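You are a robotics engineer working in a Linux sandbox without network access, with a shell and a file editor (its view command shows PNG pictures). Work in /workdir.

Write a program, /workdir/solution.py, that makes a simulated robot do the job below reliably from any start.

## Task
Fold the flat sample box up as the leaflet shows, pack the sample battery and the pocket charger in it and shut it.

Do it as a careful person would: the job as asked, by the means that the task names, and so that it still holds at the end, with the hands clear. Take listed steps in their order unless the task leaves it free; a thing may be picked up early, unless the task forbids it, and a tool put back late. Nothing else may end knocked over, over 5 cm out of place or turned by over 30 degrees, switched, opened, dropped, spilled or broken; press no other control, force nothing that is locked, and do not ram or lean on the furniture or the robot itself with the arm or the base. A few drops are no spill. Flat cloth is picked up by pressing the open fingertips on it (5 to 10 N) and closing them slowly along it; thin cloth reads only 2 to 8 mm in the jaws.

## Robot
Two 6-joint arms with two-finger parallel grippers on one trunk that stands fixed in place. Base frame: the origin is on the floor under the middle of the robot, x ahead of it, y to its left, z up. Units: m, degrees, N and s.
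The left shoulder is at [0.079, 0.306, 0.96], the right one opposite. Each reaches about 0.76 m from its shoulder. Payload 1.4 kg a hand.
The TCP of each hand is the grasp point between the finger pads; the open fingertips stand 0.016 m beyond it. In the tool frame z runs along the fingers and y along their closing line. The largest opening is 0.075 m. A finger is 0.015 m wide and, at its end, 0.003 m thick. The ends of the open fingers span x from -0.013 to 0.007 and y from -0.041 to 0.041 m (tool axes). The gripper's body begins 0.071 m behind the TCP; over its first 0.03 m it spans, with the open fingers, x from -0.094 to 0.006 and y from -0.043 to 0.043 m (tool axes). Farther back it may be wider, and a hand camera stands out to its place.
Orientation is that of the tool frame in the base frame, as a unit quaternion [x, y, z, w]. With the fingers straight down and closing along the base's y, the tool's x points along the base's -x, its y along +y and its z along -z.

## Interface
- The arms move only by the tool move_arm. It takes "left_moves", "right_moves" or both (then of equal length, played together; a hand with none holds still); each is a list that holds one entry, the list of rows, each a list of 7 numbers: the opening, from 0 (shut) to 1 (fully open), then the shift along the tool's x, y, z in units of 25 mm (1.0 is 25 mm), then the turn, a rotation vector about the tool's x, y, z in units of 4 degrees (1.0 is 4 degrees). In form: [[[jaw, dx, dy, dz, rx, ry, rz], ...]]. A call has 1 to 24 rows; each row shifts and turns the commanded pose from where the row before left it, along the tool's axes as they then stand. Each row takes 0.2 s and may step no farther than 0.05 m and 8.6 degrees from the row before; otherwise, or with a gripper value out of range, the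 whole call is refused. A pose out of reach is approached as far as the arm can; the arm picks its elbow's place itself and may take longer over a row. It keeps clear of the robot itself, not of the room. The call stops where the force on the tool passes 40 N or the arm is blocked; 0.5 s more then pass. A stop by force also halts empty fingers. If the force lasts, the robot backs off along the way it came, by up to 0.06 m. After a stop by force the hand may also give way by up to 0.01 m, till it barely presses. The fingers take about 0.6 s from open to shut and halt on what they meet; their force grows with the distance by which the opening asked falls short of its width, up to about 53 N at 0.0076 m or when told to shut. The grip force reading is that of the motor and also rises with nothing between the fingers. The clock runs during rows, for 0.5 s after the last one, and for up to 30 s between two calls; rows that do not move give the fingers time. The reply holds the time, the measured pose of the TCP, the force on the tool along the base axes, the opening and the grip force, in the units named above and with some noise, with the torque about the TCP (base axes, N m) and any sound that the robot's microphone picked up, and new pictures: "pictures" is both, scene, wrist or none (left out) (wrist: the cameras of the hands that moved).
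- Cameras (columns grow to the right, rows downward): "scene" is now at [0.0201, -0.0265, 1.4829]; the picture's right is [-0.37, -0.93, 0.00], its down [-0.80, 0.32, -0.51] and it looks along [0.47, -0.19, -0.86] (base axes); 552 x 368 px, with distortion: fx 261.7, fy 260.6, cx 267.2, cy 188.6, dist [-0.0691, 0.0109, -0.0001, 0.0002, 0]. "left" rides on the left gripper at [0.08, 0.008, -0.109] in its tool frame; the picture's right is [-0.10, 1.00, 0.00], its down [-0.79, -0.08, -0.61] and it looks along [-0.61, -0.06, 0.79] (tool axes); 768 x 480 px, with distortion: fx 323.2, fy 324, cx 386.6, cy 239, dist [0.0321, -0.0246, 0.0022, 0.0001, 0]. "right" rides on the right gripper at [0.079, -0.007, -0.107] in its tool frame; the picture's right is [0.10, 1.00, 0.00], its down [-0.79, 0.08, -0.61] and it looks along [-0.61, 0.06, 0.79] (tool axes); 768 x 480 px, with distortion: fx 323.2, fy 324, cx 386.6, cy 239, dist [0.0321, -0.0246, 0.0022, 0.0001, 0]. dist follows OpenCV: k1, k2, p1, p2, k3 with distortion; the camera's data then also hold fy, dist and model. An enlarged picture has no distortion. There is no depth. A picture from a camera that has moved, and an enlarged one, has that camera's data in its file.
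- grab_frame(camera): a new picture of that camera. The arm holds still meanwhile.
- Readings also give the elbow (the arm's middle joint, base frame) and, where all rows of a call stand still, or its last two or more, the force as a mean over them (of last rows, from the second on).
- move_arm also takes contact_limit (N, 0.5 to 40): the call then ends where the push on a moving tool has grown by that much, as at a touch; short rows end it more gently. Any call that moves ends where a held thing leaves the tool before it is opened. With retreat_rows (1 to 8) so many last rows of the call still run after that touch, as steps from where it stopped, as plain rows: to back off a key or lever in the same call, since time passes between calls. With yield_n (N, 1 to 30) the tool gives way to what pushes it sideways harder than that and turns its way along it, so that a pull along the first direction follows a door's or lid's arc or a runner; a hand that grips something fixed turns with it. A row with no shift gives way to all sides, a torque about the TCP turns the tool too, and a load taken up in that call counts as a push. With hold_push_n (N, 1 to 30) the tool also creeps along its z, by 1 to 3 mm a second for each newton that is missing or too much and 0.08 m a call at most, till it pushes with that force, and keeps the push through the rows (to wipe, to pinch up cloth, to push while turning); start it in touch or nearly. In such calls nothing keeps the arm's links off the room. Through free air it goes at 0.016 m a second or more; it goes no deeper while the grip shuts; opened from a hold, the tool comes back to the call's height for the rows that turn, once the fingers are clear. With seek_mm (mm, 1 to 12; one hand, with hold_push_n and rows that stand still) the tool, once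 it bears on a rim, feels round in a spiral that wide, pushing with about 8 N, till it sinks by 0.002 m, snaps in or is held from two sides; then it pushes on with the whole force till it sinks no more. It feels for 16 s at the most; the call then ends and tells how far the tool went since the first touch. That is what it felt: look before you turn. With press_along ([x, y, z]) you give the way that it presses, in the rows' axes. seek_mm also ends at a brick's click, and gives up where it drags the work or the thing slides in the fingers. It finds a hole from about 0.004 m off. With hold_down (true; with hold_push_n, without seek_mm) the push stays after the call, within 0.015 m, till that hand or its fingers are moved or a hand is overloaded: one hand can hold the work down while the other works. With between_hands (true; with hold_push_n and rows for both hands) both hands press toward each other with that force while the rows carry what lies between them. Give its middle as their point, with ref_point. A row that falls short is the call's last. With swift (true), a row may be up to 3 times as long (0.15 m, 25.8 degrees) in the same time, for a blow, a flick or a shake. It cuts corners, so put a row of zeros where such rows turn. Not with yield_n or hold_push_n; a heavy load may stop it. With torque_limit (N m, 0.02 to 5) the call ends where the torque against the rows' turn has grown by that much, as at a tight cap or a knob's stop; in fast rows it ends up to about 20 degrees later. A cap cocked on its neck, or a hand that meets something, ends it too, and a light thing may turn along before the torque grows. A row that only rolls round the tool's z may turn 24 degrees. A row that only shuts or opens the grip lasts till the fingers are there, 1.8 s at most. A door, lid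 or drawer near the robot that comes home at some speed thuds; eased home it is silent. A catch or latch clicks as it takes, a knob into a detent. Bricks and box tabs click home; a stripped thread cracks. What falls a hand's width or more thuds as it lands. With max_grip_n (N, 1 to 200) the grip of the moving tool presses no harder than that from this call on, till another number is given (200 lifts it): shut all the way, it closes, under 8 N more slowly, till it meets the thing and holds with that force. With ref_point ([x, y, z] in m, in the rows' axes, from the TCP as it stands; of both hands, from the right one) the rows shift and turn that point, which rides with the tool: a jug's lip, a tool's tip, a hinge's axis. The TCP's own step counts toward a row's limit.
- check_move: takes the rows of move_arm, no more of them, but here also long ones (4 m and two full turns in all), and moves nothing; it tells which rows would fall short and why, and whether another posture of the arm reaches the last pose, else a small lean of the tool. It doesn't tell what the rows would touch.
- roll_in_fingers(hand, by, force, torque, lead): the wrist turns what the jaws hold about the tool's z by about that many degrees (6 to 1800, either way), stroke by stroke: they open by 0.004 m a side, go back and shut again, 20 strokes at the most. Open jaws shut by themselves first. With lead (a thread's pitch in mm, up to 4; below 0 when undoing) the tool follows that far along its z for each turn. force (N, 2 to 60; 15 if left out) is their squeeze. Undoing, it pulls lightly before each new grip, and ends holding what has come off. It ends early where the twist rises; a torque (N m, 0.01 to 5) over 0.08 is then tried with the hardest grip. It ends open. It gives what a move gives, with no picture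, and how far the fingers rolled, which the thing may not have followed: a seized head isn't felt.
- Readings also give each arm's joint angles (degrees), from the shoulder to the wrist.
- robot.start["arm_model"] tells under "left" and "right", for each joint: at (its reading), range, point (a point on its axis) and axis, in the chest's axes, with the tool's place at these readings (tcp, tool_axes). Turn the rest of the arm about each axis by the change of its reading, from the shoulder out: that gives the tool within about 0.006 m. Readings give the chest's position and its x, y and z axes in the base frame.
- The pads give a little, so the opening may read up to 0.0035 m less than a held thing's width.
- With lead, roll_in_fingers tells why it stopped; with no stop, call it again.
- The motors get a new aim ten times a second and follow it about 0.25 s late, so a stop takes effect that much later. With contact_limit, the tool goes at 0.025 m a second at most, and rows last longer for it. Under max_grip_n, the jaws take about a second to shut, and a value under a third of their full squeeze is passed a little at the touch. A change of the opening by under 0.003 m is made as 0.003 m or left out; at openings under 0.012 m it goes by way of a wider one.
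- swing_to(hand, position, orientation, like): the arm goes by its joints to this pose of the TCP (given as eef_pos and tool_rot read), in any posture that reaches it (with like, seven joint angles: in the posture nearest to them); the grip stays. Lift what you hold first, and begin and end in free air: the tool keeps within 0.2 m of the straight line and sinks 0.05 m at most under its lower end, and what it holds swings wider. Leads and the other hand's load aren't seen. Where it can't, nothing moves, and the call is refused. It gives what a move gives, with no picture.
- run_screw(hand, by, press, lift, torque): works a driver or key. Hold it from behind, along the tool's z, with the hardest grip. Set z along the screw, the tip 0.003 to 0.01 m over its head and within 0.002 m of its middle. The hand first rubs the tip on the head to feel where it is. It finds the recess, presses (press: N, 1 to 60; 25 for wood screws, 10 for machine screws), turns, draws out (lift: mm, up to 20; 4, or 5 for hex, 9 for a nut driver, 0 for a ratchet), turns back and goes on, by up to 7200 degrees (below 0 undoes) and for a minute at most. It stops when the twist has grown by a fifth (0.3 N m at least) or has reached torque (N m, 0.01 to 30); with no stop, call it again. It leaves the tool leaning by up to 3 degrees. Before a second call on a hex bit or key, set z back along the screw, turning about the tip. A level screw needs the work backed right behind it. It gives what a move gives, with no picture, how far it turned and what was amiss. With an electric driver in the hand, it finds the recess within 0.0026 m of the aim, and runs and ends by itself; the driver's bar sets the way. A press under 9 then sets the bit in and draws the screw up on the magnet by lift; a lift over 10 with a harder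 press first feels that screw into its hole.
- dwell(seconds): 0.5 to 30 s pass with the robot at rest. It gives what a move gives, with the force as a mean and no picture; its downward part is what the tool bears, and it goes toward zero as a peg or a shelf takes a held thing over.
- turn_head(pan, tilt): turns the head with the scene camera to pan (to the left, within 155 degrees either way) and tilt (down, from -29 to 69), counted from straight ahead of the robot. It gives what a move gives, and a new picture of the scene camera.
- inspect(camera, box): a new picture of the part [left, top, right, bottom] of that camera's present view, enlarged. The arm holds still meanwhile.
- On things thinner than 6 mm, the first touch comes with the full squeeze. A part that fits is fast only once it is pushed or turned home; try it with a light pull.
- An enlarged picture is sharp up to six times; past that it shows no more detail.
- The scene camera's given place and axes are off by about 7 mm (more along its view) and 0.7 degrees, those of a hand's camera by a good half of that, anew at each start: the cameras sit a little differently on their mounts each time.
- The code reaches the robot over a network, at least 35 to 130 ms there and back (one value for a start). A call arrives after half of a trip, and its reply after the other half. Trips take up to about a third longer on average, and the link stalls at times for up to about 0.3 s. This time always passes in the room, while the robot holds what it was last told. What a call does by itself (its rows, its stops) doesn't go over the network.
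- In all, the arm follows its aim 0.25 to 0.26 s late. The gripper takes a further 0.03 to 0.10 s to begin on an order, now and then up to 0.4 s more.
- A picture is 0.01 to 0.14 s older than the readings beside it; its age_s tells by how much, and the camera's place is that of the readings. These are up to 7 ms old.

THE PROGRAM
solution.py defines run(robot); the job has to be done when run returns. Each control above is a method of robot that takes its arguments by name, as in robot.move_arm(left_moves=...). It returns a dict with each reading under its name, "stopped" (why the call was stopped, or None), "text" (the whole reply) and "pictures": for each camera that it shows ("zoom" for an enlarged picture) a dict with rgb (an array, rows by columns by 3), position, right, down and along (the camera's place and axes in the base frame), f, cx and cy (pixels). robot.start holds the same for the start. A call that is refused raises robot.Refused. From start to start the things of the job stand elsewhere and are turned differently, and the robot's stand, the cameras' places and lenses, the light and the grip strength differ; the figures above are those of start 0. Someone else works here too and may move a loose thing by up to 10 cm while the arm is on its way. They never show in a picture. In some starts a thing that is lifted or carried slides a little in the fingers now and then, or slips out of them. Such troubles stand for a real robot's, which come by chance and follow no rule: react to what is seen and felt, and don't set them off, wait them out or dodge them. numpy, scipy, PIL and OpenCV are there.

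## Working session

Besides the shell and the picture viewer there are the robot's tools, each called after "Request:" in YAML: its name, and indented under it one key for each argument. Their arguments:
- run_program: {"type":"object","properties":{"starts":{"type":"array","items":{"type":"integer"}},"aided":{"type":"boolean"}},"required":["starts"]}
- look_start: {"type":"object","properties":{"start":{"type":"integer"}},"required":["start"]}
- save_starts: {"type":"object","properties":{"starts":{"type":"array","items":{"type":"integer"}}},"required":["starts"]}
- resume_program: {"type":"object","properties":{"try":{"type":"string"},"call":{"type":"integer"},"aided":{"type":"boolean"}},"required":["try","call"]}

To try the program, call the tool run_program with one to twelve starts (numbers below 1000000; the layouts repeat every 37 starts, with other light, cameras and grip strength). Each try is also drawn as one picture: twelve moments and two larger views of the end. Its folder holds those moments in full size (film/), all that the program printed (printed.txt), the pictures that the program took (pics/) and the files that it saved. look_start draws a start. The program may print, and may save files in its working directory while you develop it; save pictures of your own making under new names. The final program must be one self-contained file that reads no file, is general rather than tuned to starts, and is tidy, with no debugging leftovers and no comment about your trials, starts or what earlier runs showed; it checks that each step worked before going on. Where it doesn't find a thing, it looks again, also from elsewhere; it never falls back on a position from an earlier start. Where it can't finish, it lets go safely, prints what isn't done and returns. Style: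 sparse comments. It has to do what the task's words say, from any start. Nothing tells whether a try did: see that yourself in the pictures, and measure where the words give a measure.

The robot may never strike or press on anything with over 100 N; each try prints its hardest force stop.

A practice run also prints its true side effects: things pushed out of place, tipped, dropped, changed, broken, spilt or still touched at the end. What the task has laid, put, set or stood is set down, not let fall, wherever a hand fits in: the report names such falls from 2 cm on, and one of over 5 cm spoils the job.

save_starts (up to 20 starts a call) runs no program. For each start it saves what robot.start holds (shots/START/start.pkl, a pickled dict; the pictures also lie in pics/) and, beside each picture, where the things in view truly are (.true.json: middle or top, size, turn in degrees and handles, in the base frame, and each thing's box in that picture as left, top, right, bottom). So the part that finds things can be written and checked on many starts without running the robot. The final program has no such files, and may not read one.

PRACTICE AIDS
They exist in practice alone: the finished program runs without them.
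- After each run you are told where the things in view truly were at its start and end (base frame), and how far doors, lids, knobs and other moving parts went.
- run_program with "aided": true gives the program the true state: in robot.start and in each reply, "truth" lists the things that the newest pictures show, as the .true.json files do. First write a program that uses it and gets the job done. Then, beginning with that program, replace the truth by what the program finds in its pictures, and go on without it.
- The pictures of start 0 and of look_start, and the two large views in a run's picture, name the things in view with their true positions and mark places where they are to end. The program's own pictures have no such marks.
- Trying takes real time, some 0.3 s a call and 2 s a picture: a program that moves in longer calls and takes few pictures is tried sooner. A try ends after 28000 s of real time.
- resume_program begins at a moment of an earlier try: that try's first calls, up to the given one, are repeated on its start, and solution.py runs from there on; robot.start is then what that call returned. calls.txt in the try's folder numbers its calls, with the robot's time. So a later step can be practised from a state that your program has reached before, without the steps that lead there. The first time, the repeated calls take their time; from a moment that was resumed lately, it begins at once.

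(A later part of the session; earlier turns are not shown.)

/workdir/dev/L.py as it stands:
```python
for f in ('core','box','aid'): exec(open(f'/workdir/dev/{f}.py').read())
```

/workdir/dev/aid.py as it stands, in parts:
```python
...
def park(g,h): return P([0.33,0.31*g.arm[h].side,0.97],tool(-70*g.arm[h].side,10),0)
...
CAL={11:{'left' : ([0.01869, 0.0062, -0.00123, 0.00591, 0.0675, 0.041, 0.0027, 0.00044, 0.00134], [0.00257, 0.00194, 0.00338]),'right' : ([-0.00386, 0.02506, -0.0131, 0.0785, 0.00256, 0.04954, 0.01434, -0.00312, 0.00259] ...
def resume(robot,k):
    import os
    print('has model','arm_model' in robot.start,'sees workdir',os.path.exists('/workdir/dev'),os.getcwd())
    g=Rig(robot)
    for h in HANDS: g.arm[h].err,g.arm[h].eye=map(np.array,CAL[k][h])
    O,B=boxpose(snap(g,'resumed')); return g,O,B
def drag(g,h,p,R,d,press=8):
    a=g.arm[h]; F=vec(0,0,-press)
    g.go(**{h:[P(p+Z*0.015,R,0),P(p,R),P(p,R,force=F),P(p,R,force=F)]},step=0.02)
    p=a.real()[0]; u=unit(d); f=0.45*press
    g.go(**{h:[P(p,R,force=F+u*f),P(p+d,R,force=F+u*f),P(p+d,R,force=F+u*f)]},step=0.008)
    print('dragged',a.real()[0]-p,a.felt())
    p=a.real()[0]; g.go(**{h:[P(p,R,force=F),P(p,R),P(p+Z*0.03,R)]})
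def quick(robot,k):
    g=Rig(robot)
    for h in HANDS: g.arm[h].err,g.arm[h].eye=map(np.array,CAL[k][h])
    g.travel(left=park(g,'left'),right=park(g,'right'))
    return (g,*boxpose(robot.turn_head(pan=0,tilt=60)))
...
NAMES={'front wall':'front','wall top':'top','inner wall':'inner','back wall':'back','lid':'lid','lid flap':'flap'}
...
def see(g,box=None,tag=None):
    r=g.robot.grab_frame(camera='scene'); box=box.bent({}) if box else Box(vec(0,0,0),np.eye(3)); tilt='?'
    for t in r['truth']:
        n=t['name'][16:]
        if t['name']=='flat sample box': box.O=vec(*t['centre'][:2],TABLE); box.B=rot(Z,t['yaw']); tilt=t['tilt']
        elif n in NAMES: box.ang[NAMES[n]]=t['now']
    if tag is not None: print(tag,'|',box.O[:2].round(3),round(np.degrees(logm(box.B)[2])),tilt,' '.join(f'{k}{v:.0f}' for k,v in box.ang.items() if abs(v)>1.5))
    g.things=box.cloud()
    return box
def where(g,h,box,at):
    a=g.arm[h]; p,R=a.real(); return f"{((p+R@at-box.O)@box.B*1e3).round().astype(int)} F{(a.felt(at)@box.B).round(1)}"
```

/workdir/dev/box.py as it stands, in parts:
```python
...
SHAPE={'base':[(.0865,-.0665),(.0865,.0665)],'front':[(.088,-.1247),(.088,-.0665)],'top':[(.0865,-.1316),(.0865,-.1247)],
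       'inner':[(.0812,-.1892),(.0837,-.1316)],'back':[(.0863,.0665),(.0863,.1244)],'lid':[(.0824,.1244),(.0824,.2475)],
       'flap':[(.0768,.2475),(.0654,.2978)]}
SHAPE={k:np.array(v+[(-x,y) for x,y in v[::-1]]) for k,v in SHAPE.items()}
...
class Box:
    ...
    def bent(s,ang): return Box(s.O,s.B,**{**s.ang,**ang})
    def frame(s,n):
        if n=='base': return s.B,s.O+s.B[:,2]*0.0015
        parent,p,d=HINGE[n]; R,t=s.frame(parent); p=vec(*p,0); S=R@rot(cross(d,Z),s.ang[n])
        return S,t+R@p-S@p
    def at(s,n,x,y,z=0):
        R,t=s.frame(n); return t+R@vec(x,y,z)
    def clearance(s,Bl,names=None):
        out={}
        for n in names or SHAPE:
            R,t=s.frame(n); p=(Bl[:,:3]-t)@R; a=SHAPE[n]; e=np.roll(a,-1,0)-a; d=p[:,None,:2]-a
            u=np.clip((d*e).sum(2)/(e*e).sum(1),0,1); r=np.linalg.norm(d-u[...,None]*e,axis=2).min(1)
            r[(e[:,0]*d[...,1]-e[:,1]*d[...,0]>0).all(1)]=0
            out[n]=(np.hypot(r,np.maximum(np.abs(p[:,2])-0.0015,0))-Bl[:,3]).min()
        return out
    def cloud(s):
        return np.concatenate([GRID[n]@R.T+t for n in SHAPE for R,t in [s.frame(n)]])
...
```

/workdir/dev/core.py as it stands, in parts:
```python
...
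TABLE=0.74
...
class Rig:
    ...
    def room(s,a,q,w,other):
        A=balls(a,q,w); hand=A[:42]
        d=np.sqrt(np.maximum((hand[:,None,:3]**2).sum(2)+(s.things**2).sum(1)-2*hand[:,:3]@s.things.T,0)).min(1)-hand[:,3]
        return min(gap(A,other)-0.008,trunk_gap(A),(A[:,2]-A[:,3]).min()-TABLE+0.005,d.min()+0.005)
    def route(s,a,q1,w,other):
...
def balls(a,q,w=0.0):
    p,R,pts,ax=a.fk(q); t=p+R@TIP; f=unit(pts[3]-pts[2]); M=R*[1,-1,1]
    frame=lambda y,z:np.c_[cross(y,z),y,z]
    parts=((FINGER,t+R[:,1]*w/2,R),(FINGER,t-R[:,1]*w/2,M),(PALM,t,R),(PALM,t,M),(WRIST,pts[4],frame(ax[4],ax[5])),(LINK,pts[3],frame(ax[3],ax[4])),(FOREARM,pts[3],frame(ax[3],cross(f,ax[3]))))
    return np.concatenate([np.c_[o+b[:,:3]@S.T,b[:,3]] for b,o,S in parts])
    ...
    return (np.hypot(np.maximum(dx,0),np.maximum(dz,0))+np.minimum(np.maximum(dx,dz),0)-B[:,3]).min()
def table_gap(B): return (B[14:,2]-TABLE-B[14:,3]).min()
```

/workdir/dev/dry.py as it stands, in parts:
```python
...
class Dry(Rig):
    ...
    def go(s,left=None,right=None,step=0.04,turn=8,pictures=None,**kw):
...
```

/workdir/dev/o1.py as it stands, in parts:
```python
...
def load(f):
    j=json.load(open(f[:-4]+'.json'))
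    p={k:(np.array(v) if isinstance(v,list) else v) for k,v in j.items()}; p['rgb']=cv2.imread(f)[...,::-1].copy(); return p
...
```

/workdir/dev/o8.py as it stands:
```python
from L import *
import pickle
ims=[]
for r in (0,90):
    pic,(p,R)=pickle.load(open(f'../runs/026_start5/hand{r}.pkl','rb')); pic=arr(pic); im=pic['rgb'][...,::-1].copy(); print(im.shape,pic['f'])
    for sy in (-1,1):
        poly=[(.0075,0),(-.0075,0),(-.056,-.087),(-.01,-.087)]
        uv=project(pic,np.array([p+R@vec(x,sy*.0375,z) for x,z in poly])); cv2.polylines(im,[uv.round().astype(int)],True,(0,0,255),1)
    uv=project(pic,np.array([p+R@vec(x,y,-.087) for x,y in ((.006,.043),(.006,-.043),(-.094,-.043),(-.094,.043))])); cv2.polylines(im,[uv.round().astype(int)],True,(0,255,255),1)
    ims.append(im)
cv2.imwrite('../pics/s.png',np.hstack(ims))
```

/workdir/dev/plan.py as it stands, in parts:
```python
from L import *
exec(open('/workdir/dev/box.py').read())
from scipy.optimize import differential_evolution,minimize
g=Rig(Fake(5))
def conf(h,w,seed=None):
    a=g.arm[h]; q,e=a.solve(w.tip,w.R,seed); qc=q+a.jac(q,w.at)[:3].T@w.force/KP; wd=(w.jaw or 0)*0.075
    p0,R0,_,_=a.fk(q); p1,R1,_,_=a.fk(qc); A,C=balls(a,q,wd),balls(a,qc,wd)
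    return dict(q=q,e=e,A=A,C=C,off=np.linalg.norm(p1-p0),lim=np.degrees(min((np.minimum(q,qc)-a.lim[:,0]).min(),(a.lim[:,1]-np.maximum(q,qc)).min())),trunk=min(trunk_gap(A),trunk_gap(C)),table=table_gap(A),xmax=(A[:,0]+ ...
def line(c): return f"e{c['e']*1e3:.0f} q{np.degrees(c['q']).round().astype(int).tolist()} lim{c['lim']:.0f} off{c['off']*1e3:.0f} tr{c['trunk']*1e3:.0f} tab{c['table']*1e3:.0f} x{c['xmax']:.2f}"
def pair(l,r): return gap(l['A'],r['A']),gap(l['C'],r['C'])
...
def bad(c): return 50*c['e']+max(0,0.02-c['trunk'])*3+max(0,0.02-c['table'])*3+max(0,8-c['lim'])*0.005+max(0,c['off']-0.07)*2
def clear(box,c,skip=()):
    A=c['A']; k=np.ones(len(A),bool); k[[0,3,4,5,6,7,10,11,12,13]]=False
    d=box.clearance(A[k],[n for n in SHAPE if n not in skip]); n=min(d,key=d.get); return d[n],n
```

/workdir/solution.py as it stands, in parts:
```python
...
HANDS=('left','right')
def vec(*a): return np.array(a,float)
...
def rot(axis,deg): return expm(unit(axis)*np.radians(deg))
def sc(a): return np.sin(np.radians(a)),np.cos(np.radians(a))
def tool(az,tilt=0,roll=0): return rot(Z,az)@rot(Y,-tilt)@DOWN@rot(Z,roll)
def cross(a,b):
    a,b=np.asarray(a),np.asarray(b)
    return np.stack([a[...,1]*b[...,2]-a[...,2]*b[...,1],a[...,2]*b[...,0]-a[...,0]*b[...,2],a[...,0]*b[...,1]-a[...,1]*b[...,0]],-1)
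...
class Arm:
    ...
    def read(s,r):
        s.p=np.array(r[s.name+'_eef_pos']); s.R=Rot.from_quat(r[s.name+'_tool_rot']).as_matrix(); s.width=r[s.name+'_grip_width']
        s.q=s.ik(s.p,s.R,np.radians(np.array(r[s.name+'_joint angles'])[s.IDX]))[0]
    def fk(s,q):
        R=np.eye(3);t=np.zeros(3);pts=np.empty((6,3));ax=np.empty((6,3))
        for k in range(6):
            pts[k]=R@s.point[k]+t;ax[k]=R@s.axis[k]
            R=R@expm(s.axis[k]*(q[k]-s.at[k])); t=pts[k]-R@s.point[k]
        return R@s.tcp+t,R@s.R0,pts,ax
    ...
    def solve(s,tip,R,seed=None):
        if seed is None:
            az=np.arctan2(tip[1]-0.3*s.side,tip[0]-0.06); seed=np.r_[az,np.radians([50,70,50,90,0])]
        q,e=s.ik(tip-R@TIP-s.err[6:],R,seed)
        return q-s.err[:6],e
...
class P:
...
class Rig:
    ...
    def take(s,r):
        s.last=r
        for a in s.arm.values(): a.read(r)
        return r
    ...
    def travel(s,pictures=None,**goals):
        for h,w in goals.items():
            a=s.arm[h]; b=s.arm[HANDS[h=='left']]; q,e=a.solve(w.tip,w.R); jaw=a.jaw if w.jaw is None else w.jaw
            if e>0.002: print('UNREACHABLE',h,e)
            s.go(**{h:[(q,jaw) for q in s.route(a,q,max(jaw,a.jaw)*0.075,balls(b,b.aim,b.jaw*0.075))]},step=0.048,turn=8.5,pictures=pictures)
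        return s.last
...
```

```bash
cd /workdir; grep . runs/027_start5/printed.txt | cut -c1-200
```

```text
[139 -25  -1] F[-6.3 -0.8 -0.7] | [ 0.386 -0.048] 0 0 
[133 -38  21] F[-5.7  0.3  0.6] | [ 0.386 -0.048] 0 0 side+27
   M 0.14 -> 42
[128 -38  27] F[-6.8 -0.4 -1.1] | [ 0.386 -0.048] 0 0 side+35
   M 0.13 -> 58
[123 -38  39] F[-3.9 -0.3  1.2] | [ 0.386 -0.049] 0 0 side+48
   M 0.19 -> 74
[101 -39  51] F[-3.3  0.1 -1. ] | [ 0.386 -0.049] 0 0 side+73
   M 0.15 -> 88
[ 90 -39  53] F[-2.8  0.2 -0.9] | [ 0.386 -0.049] 0 0 side+84
   M 0.14 -> 100
[ 79 -39  52] F[-2.3  0.3 -1.7] | [ 0.386 -0.049] 0 0 side+97
   M 0.13 -> 110
[ 65 -39  48] F[-2.   0.  -1.8] | [ 0.386 -0.049] 0 0 side+116
   M 0.13 -> 119
[ 56 -39  43] F[-1.5 -0.  -1.8] | [ 0.386 -0.049] 0 0 side+126
   M 0.12 -> 119
[ 56 -40  43] F[-1.6 -0.1 -1.7] | [ 0.386 -0.049] 0 0 side+126
released | [ 0.386 -0.049] 0 0 side+80
done | [ 0.386 -0.049] 0 0 side+80
[-142  -23    2] F[ 6.3 -0.1 -2.3] | [ 0.386 -0.048] 0 0 side+66
[-134  -37   19] F[ 6.6 -0.   1.8] | [ 0.387 -0.048] 1 0 side+66 side-22
   M 0.2 -> 42
[-126  -40   29] F[ 6.4 -0.5  0.4] | [ 0.389 -0.048] 2 0 side+65 side-33
   M 0.19 -> 58
[-120  -39   39] F[ 3.8 -1.5  2. ] | [ 0.389 -0.048] 2 0 side+65 side-46
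   M 0.21 -> 74
[-103  -38   49] F[ 4.4  0.1 -1.5] | [ 0.389 -0.048] 2 0 side+65 side-66
   M 0.18 -> 88
[-86 -38  53] F[ 3.6  0.3 -1.8] | [ 0.389 -0.048] 2 0 side+65 side-84
   M 0.19 -> 100
[-74 -37  54] F[ 3.3  0.2 -2.2] | [ 0.389 -0.048] 2 0 side+65 side-98
   M 0.2 -> 110
[-66 -37  52] F[ 3.4  0.2 -2.8] | [ 0.389 -0.048] 2 0 side+65 side-108
   M 0.23 -> 119
[-56 -37  48] F[ 3.  -0.5 -2.2] | [ 0.389 -0.048] 2 0 side+65 side-119
   M 0.2 -> 119
[-56 -37  48] F[ 2.6 -0.3 -2. ] | [ 0.389 -0.048] 2 0 side+65 side-119
released | [ 0.389 -0.048] 2 0 side+65 side-73
done | [ 0.389 -0.048] 2 0 side+65 side-63
```

```bash
cd /workdir
cd dev && python3 - <<'E'
s=open('aid.py').read()
i=s.index('def resume('); j=s.index('def drag(')
s=s[:i]+'''LOG=[]
def logged(g):
    import pickle; take=g.take
    def t(r):
        take(r); LOG.append((r['t'],{h:{k:getattr(a,k) for k in ('cmd','aim','jaw','err','eye','cov')} for h,a in g.arm.items()},getattr(g,'box',None) and vars(g.box)))
        pickle.dump(LOG,open('rig.pkl','wb')); return r
    g.take=t; return g
def resume(robot,run):
    import pickle,glob
    g=logged(Rig(robot)); t,st,b=[x for x in pickle.load(open(glob.glob(f'/workdir/runs/{run:03d}_*/rig.pkl')[0],'rb')) if x[0]<=robot.start['t']+0.3][-1]
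    for h in HANDS: vars(g.arm[h]).update(st[h])
    return g,see(g,b and Box(b['O'],b['B'],**b['ang']),'resumed')
'''+s[j:]
s=s.replace("def quick(robot,k):\n    g=Rig(robot)","def quick(robot,k):\n    g=logged(Rig(robot))").replace("    g.things=box.cloud()\n","    g.things=box.cloud(); g.box=box\n")
s=s.replace("box.ang[NAMES[n]]=t['now']","box.ang[NAMES[n]]=t['now']; seen.add(NAMES[n])").replace("; tilt='?'","; tilt='?'; seen=set()").replace("f'{k}{v:.0f}' for k","f'{k}{v:.0f}'+'?'*(k not in seen) for k")
open('aid.py','w').write(s)
E
cat > e13.py <<'E'
def run(robot):
    g=logged(Rig(robot))
    for h in HANDS:
        a=g.arm[h]; a.err,a.eye=map(np.array,CAL[5][h]); w=park(g,h); a.aim=a.solve(w.tip,w.R)[0]; a.cmd=a.fk(a.aim)[:2]
    box=see(g,None,'start'); O,B=box.O,box.B; u=-B[:,0]; h0=O+B@vec(-0.0865,-0.035,0.0015)
    def hold(f,press=12,up=0): return P(O+B@vec(0.03,0.035,0.003+up),B@tool(-115,27,-82),0,u*f-Z*press)
    def w(th,F=0,up=0):
        s,c=sc(th); t=Z*c-u*s; R=rot(cross(u,Z),-15)@B@tool(90,35)
        return P(h0+(u*c+Z*s)*0.049-t*0.0015+Z*up,R,0,t*F,vec(0.0075,-0.003*np.sign(u@R[:,1]),0))
    def watch(tag):
        for d in (0.5,2,8): robot.dwell(seconds=d); see(g,box,f'  {tag} +{d}')
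    try:
        g.travel(left=hold(0,0,0.03),right=w(45,0,0.04)); g.go(left=[hold(0,0),hold(2)],right=w(45))
        for goal,wait in ((120,30),(120,0),(140,0),(165,0)):
            for th in (70,95,110,120,130,140,150,165):
                if th>goal: break
                g.go(right=w(th,3),step=0.015)
                if th>=110: see(g,box,f'{th} '+where(g,'right',box,w(th).at))
            if wait: robot.dwell(seconds=wait); see(g,box,'held '+where(g,'right',box,w(th).at))
            g.go(right=[w(t) for t in range(goal,40,-15)],step=0.015); watch(goal)
    except Stop: see(g,box,'stopped')
E
../mk e13; python3 - <<'E'
exec(open('o8.py').read().replace('(0,90)','(0,1)').replace('026','027').replace('sy*.0375','sy*.011'))
E
```

```text
(372, 552, 3) 926.4
(372, 552, 3) 927.9
```

Request:
resume_program:
  try: "027_start5"
  call: 70
  aided: true

```text
start 5: the program ran to its end; ended at 200 s after 70 calls; force stops 0; side effects: sb box is still touched; sb box left side is still touched; picture: runs/028_start5/film.png
truly, at the start (base frame, m): flat sample box middle [0.386, -0.048, 0.741], turned 0.0 degrees; sample battery middle [0.291, 0.3, 0.748], turned 130.0 degrees; flat sample box inside top [0.386, -0.047, 0.743], turned 0.0 degrees; pocket charger middle [0.467, -0.303, 0.749], turned -81.0 degrees; flat sample box left lid wing middle [0.282, 0.141, 0.741], turned to 0.0 degrees (shut 90.0, open 0.0); flat sample box lid middle [0.386, 0.138, 0.741], turned to -0.0 degrees (shut 90.0, open 0.0); flat sample box left back ear middle [0.27, 0.044, 0.741], turned to 0.0 degrees (shut 90.0, open 0.0); flat sample box lid flap middle [0.386, 0.224, 0.741], turned to -0.0 degrees (shut 90.0, open 0.0); flat sample box back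 wall middle [0.386, 0.047, 0.741], turned to -0.0 degrees (shut 90.0, open 0.0); flat sample box right lid wing middle [0.489, 0.141, 0.741], turned to 0.0 degrees (shut 90.0, open 0.0); flat sample box left side middle [0.27, -0.049, 0.741], turned to -0.0 degrees (shut 90.0, open 0.0); flat sample box right back ear middle [0.501, 0.044, 0.741], turned to 0.0 degrees (shut 90.0, open 0.0); flat sample box right side middle [0.502, -0.048, 0.741], turned to -0.0 degrees (shut 90.0, open 0.0); flat sample box left front ear middle [0.271, -0.141, 0.741], turned to -0.0 degrees (shut 90.0, open 0.0); flat sample box front wall middle [0.386, -0.144, 0.741], turned to -0.0 degrees (shut 90.0, open 0.0); flat sample box inner wall middle [0.386, -0.208, 0.741], turned to -0.0 degrees (shut 90.0, open 0.0)
truly, at the end (base frame, m): flat sample box middle [0.388, -0.048, 0.741], turned 3.0 degrees; sample battery middle [0.291, 0.3, 0.748], turned 130.0 degrees; flat sample box inside top [0.387, -0.046, 0.743], turned 3.0 degrees; pocket charger middle [0.467, -0.303, 0.749], turned -81.0 degrees; flat sample box left side middle [0.281, -0.053, 0.762], turned to 46.0 degrees (shut 90.0, open 0.0); flat sample box left front ear middle [0.286, -0.146, 0.762], turned to 0.0 degrees (shut 90.0, open 0.0); flat sample box back wall middle [0.383, 0.048, 0.742], turned to 0.0 degrees (shut 90.0, open 0.0); flat sample box right side middle [0.488, -0.043, 0.767], turned to 61.5 degrees (shut 90.0, open 0.0); flat sample box right back ear middle [0.483, 0.049, 0.767], turned to 0.0 degrees (shut 90.0, open 0.0); flat sample box left back ear middle [0.277, 0.039, 0.762], turned to 0.0 degrees (shut 90.0, open 0.0); flat sample box front wall middle [0.392, -0.144, 0.742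], turned to 0.0 degrees (shut 90.0, open 0.0); flat sample box right front ear middle [0.492, -0.136, 0.767], turned to 0.0 degrees (shut 90.0, open 0.0); flat sample box lid middle [0.379, 0.138, 0.742], turned to -0.0 degrees (shut 90.0, open 0.0); flat sample box wall top middle [0.394, -0.176, 0.742], turned to -0.0 degrees (shut 90.0, open 0.0); flat sample box right lid wing middle [0.482, 0.146, 0.742], turned to 0.1 degrees (shut 90.0, open 0.0); flat sample box inner wall middle [0.395, -0.208, 0.742], turned to -0.0 degrees (shut 90.0, open 0.0)
truly, parts that move: flat sample box left lid wing turns from 90 (shut) to 0 (open) degrees: 0 at the start, 0 to 0 on the way, 0 at the end; flat sample box lid turns from 90 (shut) to 0 (open) degrees: -0 at the start, -0 to -0 on the way, -0 at the end; flat sample box left back ear turns from 90 (shut) to 0 (open) degrees: 0 at the start, 0 to 0 on the way, 0 at the end; flat sample box lid flap turns from 90 (shut) to 0 (open) degrees: -0 at the start, -0 to -0 on the way, 0 at the end; flat sample box back wall turns from 90 (shut) to 0 (open) degrees: -0 at the start, -0 to -0 on the way, 0 at the end; flat sample box right lid wing turns from 90 (shut) to 0 (open) degrees: 0 at the start, 0 to 0.1 on the way, 0.1 at the end; flat sample box left side turns from 90 (shut) to 0 (open) degrees: -0 at the start, -0 to 122.6 on the way, 46 at the end; flat sample box right back ear turns from 90 (shut) to 0 (open) degrees: 0 at the start, 0 to 0 on the way, 0 at the end
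start | [ 0.389 -0.048] 2 0 side-63
110 [-64 -34  54] F[ 3.   0.7 -4. ] | [ 0.389 -0.048] 2 0 side+62 side-113
120 [-57 -34  51] F[ 3.4  1.2 -5.3] | [ 0.389 -0.048] 2 0 side+62 side-120
held [-57 -34  51] F[ 3.4  1.2 -5.3] | [ 0.389 -0.048] 2 0 side+62 side-121
  120 +0.5 | [ 0.389 -0.048] 2 0 side+62 side-71
  120 +2 | [ 0.389 -0.048] 2 0 side+62 side-71
  120 +8 | [ 0.388 -0.048] 3 0 side+62 side-71
110 [-61 -34  54] F[ 2.4  0.4 -3. ] | [ 0.388 -0.048] 3 0 side+62 side-116
120 [-56 -35  49] F[ 2.4  0.6 -3.7] | [ 0.388 -0.048] 3 0 side+62 side-123
  120 +0.5 | [ 0.388 -0.048] 3 0 side+62 side-72
  120 +2 | [ 0.388 -0.048] 3 0 side+62 side-72
  120 +8 | [ 0.388 -0.048] 3 0 side+62 side-72
110 [-57 -34  57] F[ 2.1  1.1 -4.4] | [ 0.388 -0.048] 3 0 side+62 side-72
120 [-52 -35  51] F[ 1.5  0.9 -3.3] | [ 0.388 -0.048] 3 0 side+62 side-72
130 [-48 -39  43] F[ 1.   0.9 -3. ] | [ 0.388 -0.048] 3 0 side+62 side-72
140 [-46 -40  34] F[ 0.4  0.3 -2. ] | [ 0.388 -0.048] 3 0 side+62 side-72
  140 +0.5 | [ 0.388 -0.048] 3 0 side+62 side-48
  140 +2 | [ 0.388 -0.048] 3 0 side+62 side-48
  140 +8 | [ 0.388 -0.048] 3 0 side+62 side-48
110 [-55 -35  58] F[ 2.   1.7 -5. ] | [ 0.388 -0.048] 3 0 side+62 side-57
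120 [-50 -38  51] F[ 1.3  0.8 -3.1] | [ 0.388 -0.048] 3 0 side+62 side-57
130 [-46 -38  43] F[ 0.6  0.4 -1.9] | [ 0.388 -0.048] 3 0 side+62 side-57
140 [-45 -39  35] F[ 1.1  0.7 -3. ] | [ 0.388 -0.048] 3 0 side+62 side-57
150 [-45 -41  26] F[ 1.2  1.2 -3.6] | [ 0.388 -0.048] 3 0 side+62 side-57
165 [-45 -42  11] F[ 1.1  1.1 -3.5] | [ 0.388 -0.048] 3 0 side+62 side-57
  165 +0.5 | [ 0.388 -0.048] 3 0 side+62 side-46
  165 +2 | [ 0.388 -0.048] 3 0 side+62 side-46
  165 +8 | [ 0.388 -0.048] 3 0 side+62 side-46
```

View /workdir/pics/s.png

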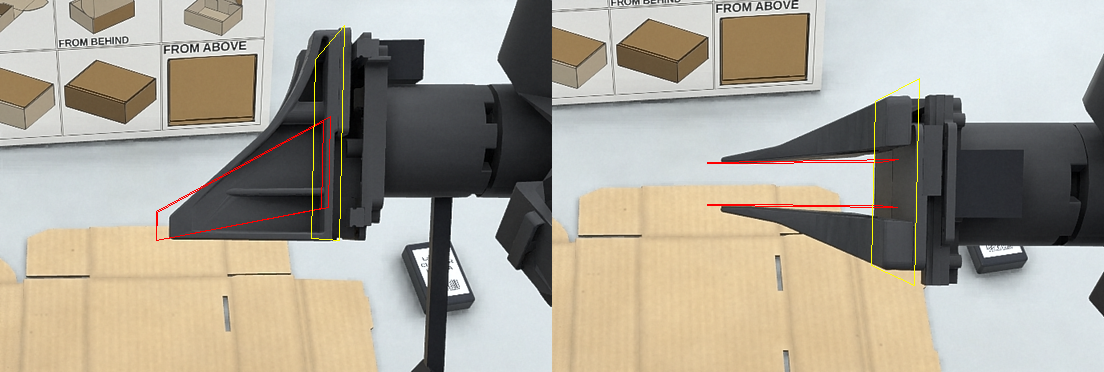

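```bash
cd /workdir
cd dev && python3 - <<'E'
s=open('e13.py').read()
s=s.replace("*0.049-t","*0.042-t").replace("for d in (0.5,2,8)","for d in (1,)").replace("t*F,","t*F-u*F*0.3,")
i=s.index("        for goal,wait"); j=s.index("    except Stop")
s=s[:i]+'''        for goal,wait,F in ((120,0,3),(120,0,3),(120,0,3),(120,10,3),(120,30,3),(120,120,3),(140,0,6),(140,30,6)):
            g.go(right=[w(th,F) for th in (70,90,105,goal)],step=0.015)
            for k in range(0,wait,30): robot.dwell(seconds=min(30,wait))
            see(g,box,f'{goal} {wait} '+where(g,'right',box,w(goal).at))
            g.go(right=[w(t) for t in range(120,40,-15)],step=0.015); watch(goal)
        for k in range(3): robot.dwell(seconds=30); see(g,box,'later')
'''+s[j:]
open('e13.py','w').write(s)
E
../mk e13
```

```text
(no output)
```

Request:
resume_program:
  try: "027_start5"
  call: 70
  aided: true

```text
start 5: the program ran to its end; ended at 423 s after 57 calls; force stops 0; side effects: sb box is still touched; sb box left side is still touched; sb box right side is still touched; picture: runs/029_start5/film.png
truly, at the start (base frame, m): flat sample box middle [0.386, -0.048, 0.741], turned 0.0 degrees; sample battery middle [0.291, 0.3, 0.748], turned 130.0 degrees; flat sample box inside top [0.386, -0.047, 0.743], turned 0.0 degrees; pocket charger middle [0.467, -0.303, 0.749], turned -81.0 degrees; flat sample box left lid wing middle [0.282, 0.141, 0.741], turned to 0.0 degrees (shut 90.0, open 0.0); flat sample box lid middle [0.386, 0.138, 0.741], turned to -0.0 degrees (shut 90.0, open 0.0); flat sample box left back ear middle [0.27, 0.044, 0.741], turned to 0.0 degrees (shut 90.0, open 0.0); flat sample box lid flap middle [0.386, 0.224, 0.741], turned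 to -0.0 degrees (shut 90.0, open 0.0); flat sample box back wall middle [0.386, 0.047, 0.741], turned to -0.0 degrees (shut 90.0, open 0.0); flat sample box right lid wing middle [0.489, 0.141, 0.741], turned to 0.0 degrees (shut 90.0, open 0.0); flat sample box left side middle [0.27, -0.049, 0.741], turned to -0.0 degrees (shut 90.0, open 0.0); flat sample box right back ear middle [0.501, 0.044, 0.741], turned to 0.0 degrees (shut 90.0, open 0.0); flat sample box right side middle [0.502, -0.048, 0.741], turned to -0.0 degrees (shut 90.0, open 0.0); flat sample box left front ear middle [0.271, -0.141, 0.741], turned to -0.0 degrees (shut 90.0, open 0.0); flat sample box front wall middle [0.386, -0.144, 0.741], turned to -0.0 degrees (shut 90.0, open 0.0); flat sample box inner wall middle [0.386, -0.208, 0.741], turned to -0.0 degrees (shut 90.0, open 0.0)
truly, at the end (base frame, m): flat sample box middle [0.386, -0.049, 0.741], turned 4.0 degrees; sample battery middle [0.291, 0.3, 0.748], turned 130.0 degrees; flat sample box inside top [0.386, -0.047, 0.743], turned 4.0 degrees; pocket charger middle [0.467, -0.303, 0.749], turned -81.0 degrees; flat sample box left side middle [0.28, -0.056, 0.763], turned to 47.2 degrees (shut 90.0, open 0.0); flat sample box back wall middle [0.379, 0.047, 0.742], turned to 0.1 degrees (shut 90.0, open 0.0); flat sample box left front ear middle [0.286, -0.148, 0.763], turned to -0.0 degrees (shut 90.0, open 0.0); flat sample box right side middle [0.486, -0.042, 0.767], turned to 61.7 degrees (shut 90.0, open 0.0); flat sample box right back ear middle [0.48, 0.05, 0.767], turned to 0.0 degrees (shut 90.0, open 0.0); flat sample box left back ear middle [0.274, 0.036, 0.763], turned to 0.0 degrees (shut 90.0, open 0.0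); flat sample box front wall middle [0.393, -0.144, 0.742], turned to 0.0 degrees (shut 90.0, open 0.0); flat sample box right front ear middle [0.492, -0.134, 0.767], turned to -0.0 degrees (shut 90.0, open 0.0); flat sample box lid middle [0.373, 0.137, 0.742], turned to -0.1 degrees (shut 90.0, open 0.0); flat sample box right lid wing middle [0.476, 0.147, 0.742], turned to 0.0 degrees (shut 90.0, open 0.0); flat sample box inner wall middle [0.397, -0.208, 0.742], turned to -0.0 degrees (shut 90.0, open 0.0); flat sample box left lid wing middle [0.27, 0.133, 0.742], turned to -0.0 degrees (shut 90.0, open 0.0)
truly, parts that move: flat sample box left lid wing turns from 90 (shut) to 0 (open) degrees: 0 at the start, 0 to 0 on the way, -0 at the end; flat sample box lid turns from 90 (shut) to 0 (open) degrees: -0 at the start, -0.1 to -0 on the way, -0.1 at the end; flat sample box left back ear turns from 90 (shut) to 0 (open) degrees: 0 at the start, 0 to 0 on the way, 0 at the end; flat sample box lid flap turns from 90 (shut) to 0 (open) degrees: -0 at the start, -0 to -0 on the way, 0 at the end; flat sample box back wall turns from 90 (shut) to 0 (open) degrees: -0 at the start, -0 to 0.1 on the way, 0.1 at the end; flat sample box right lid wing turns from 90 (shut) to 0 (open) degrees: 0 at the start, 0 to 0.1 on the way, 0 at the end; flat sample box left side turns from 90 (shut) to 0 (open) degrees: -0 at the start, -0 to 126.9 on the way, 47.2 at the end; flat sample box right back ear turns from 90 (shut) to 0 (open) degrees: 0 at the start, 0 to 0 on the way, 0 at the end
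start | [ 0.389 -0.048] 2 0 side-63
120 0 [-58 -33  44] F[ 2.9  0.6 -3.3] | [ 0.389 -0.048] 2 0 side+62 side-124
  120 +1 | [ 0.389 -0.048] 2 0 side+62 side-66
120 0 [-55 -34  46] F[ 2.6  0.7 -3.7] | [ 0.389 -0.048] 2 0 side+62 side-126
  120 +1 | [ 0.389 -0.048] 2 0 side+62 side-68
120 0 [-57 -34  45] F[ 2.9  0.8 -3.8] | [ 0.389 -0.048] 2 0 side+62 side-124
  120 +1 | [ 0.389 -0.048] 2 0 side+62 side-70
120 10 [-56 -33  46] F[ 2.6  0.7 -4. ] | [ 0.389 -0.048] 2 0 side+62 side-125
  120 +1 | [ 0.389 -0.048] 2 0 side+62 side-74
120 30 [-54 -33  47] F[ 2.9  1.2 -4.6] | [ 0.388 -0.048] 3 0 side+62 side-126
  120 +1 | [ 0.388 -0.048] 3 0 side+62 side-75
120 120 [-54 -32  48] F[ 3.   1.4 -4.7] | [ 0.388 -0.049] 3 0 side+62 side-127
  120 +1 | [ 0.388 -0.049] 4 0 side+62 side-75
140 0 [-28 -41  39] F[ 1.2  0.6 -2.7] | [ 0.388 -0.049] 4 0 side+62 side-75
  140 +1 | [ 0.388 -0.049] 4 0 side+62 side-48
140 30 [-28 -40  39] F[ 0.4  0.2 -1.4] | [ 0.387 -0.049] 4 0 side+62 side-60
  140 +1 | [ 0.387 -0.049] 4 0 side+62 side-49
later | [ 0.387 -0.049] 4 0 side+62 side-48
later | [ 0.386 -0.049] 4 0 side+62 side-47
later | [ 0.386 -0.049] 4 0 side+62 side-47
```

```bash
cd /workdir
cd dev && python3 - <<'E'
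s=open('core.py').read()
i=s.index('FINGER='); j=s.index('PALM=')
s=s[:i]+'''FINGER=np.array([[0,1,-5,4],[-5,3,-15,6],[2,4,-28,5],[-20,4,-28,6],[0,8,-50,8],[-20,8,-50,9],[-40,8,-52,7],[-3,13,-75,11],[-30,13,-75,13],[-57,13,-75,13],[-84,13,-78,10]])/1e3
GUARD=np.array([[-9,22,-6,4],[-61,8,-30,3]])/1e3
'''+s[j:]
s=s.replace("frame(ax[3],cross(f,ax[3]))))","frame(ax[3],cross(f,ax[3]))),(GUARD,t+R[:,1]*w/2,R),(GUARD,t-R[:,1]*w/2,M))")
s=s.replace("A=balls(a,q,w); hand=A[:42]","A=balls(a,q,w); hand=A[:56]").replace("(A[:,2]-A[:,3]).min()-TABLE+0.005","(A[:-4,2]-A[:-4,3]).min()-TABLE+0.005")
s=s.replace("B[14:,2]-TABLE-B[14:,3]","B[22:-4,2]-TABLE-B[22:-4,3]")
open('core.py','w').write(s)
s=open('plan.py').read()
i=s.index('def clear(')
s=s[:i]+'''def clear(box,c,skip=(),tips=False):
    A=c['A']; k=np.ones(len(A),bool); k[-4:]=False
    if not tips: k[[0,1,11,12]]=False
    d=box.clearance(A[k],[n for n in SHAPE if n not in skip]); n=min(d,key=d.get); return round(d[n],4),n
'''
s=s.replace("exec(open('/workdir/dev/box.py').read())\n","")
open('plan.py','w').write(s)
E
cat > o7.py <<'E'
from plan import *
O=vec(0.386,-0.048,0.74);B=np.eye(3)
box=Box(O,B,**{'side+':72,'side-':72})
def push(sx,ph,T):
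    k='+' if sx>0 else '-'; b=box.bent({'fear'+k:ph}); n=b.frame('fear'+k)[0][:,2]
    return P(b.at('fear'+k,0.125*sx,-0.0633-0.047,-0.006),T,0,n*1.5)
for T in ((90,30,0),(80,25,0),(70,30,20)):
  paths={sx:[conf('right',push(sx,ph,tool(*T))) for ph in (-10,45,90,130,160)] for sx in (1,-1)}
  path=paths[1]+paths[-1]
  def hold(x): return P(O+B@vec(x[0],x[1],0.003),tool(x[2],x[3],x[4]),0,vec(0,0,-10))
  def cost(x):
    c=conf('left',hold(x)); return bad(c)-min(0.025,min(min(pair(c,r)) for r in path),clear(box,c,('base',))[0]+0.008)+0.1*abs(x[1])+0.1*c['off']
  r=differential_evolution(cost,[(-0.05,0.05),(-0.0,0.05),(-150,30),(0,50),(-180,180)],maxiter=20,popsize=10,seed=0,polish=False)
  c=conf('left',hold(r.x)); print(T,r.x.round(3),line(c),[int(min(pair(c,p))*1e3) for p in path],clear(box,c,('base',)))
  for p in path[::2]: print('   ',line(p))
E
time python3 o7.py
```

```text
(90, 30, 0) [ -0.045   0.001 -96.927  44.15  -96.811] e0 q[33, 49, 106, 2, 51, 41] lim49 off51 tr67 tab26 x0.49 [106, 86, 53, 25, 25, 101, 84, 58, 36, 31] (np.float64(0.0233), 'back')
    e0 q[12, 47, 83, 43, 61, -77] lim41 off11 tr255 tab89 x0.60
    e0 q[19, 35, 100, 34, 62, -68] lim50 off8 tr226 tab108 x0.54
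    e0 q[24, 43, 88, 36, 63, -63] lim52 off11 tr248 tab100 x0.56
    e0 q[21, 13, 136, 20, 62, -66] lim39 off13 tr104 tab103 x0.41
    e0 q[31, 18, 128, 17, 65, -55] lim47 off7 tr111 tab106 x0.42
(80, 25, 0) [ -0.044   0.002 -90.916  49.968 -83.907] e0 q[33, 47, 114, -13, 49, 38] lim47 off53 tr55 tab28 x0.47 [110, 90, 61, 34, 29, 97, 86, 62, 37, 27] (np.float64(0.0196), 'bear-')
    e0 q[14, 45, 86, 38, 67, -64] lim48 off11 tr256 tab102 x0.59
    e0 q[21, 34, 101, 31, 69, -56] lim57 off9 tr224 tab121 x0.53
    e0 q[26, 42, 88, 34, 70, -51] lim54 off11 tr248 tab113 x0.55
    e0 q[25, 12, 136, 17, 70, -53] lim39 off14 tr99 tab115 x0.40
    e0 q[34, 18, 127, 17, 72, -43] lim48 off7 tr106 tab118 x0.41
(70, 30, 20) [  -0.043    0.     -97.873   36.424 -117.617] e0 q[34, 48, 103, 10, 58, 59] lim56 off51 tr74 tab21 x0.49 [119, 102, 68, 39, 27, 103, 93, 59, 32, 28] (np.float64(0.0179), 'back')
    e0 q[11, 44, 90, 29, 65, -35] lim57 off11 tr226 tab92 x0.59
    e0 q[19, 32, 106, 22, 67, -27] lim64 off8 tr176 tab110 x0.53
    e0 q[24, 40, 94, 24, 69, -22] lim64 off11 tr200 tab103 x0.55
    e0 q[21, 11, 140, 9, 68, -25] lim35 off13 tr52 tab105 x0.40
    e0 q[31, 16, 132, 8, 72, -15] lim43 off7 tr59 tab108 x0.41
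real	0m25.384s
user	0m24.928s
sys	0m0.118s
```

```bash
cd /workdir && ls dev runs | head -100
```

```text
dev:
L.py
aid.py
an1.py
an10.py
an2.py
an3.py
an4.py
an5.py
an6.py
an7.py
an8.py
an9.py
box.py
cal_fit.pkl
core.py
dry.py
e1.py
e10.py
e11.py
e12.py
e13.py
e2.py
e3.py
e4.py
e5.py
e6.py
e7.py
e8.py
e9.py
geo.py
lib0.py
lib1.py
meet.pkl
meetF.pkl
meetx.pkl
o1.py
o2.py
o3.py
o4.py
o5.py
o6.py
o7.py
o8.py
o9.py
plan.py
rect.py
s1.py
sheet.py
steps.py
sup.pkl
t1.py
vis0.py

runs:
002_start0
004_start5
005_start5
006_start11
007_start11
008_start11
009_start11
010_start11
011_start11
012_start11
013_start11
014_start11
015_start17
016_start17
017_start11
018_start11
019_start11
020_start11
021_start5
022_start5
023_start5
024_start5
025_start5
026_start5
027_start5
028_start5
029_start5
```

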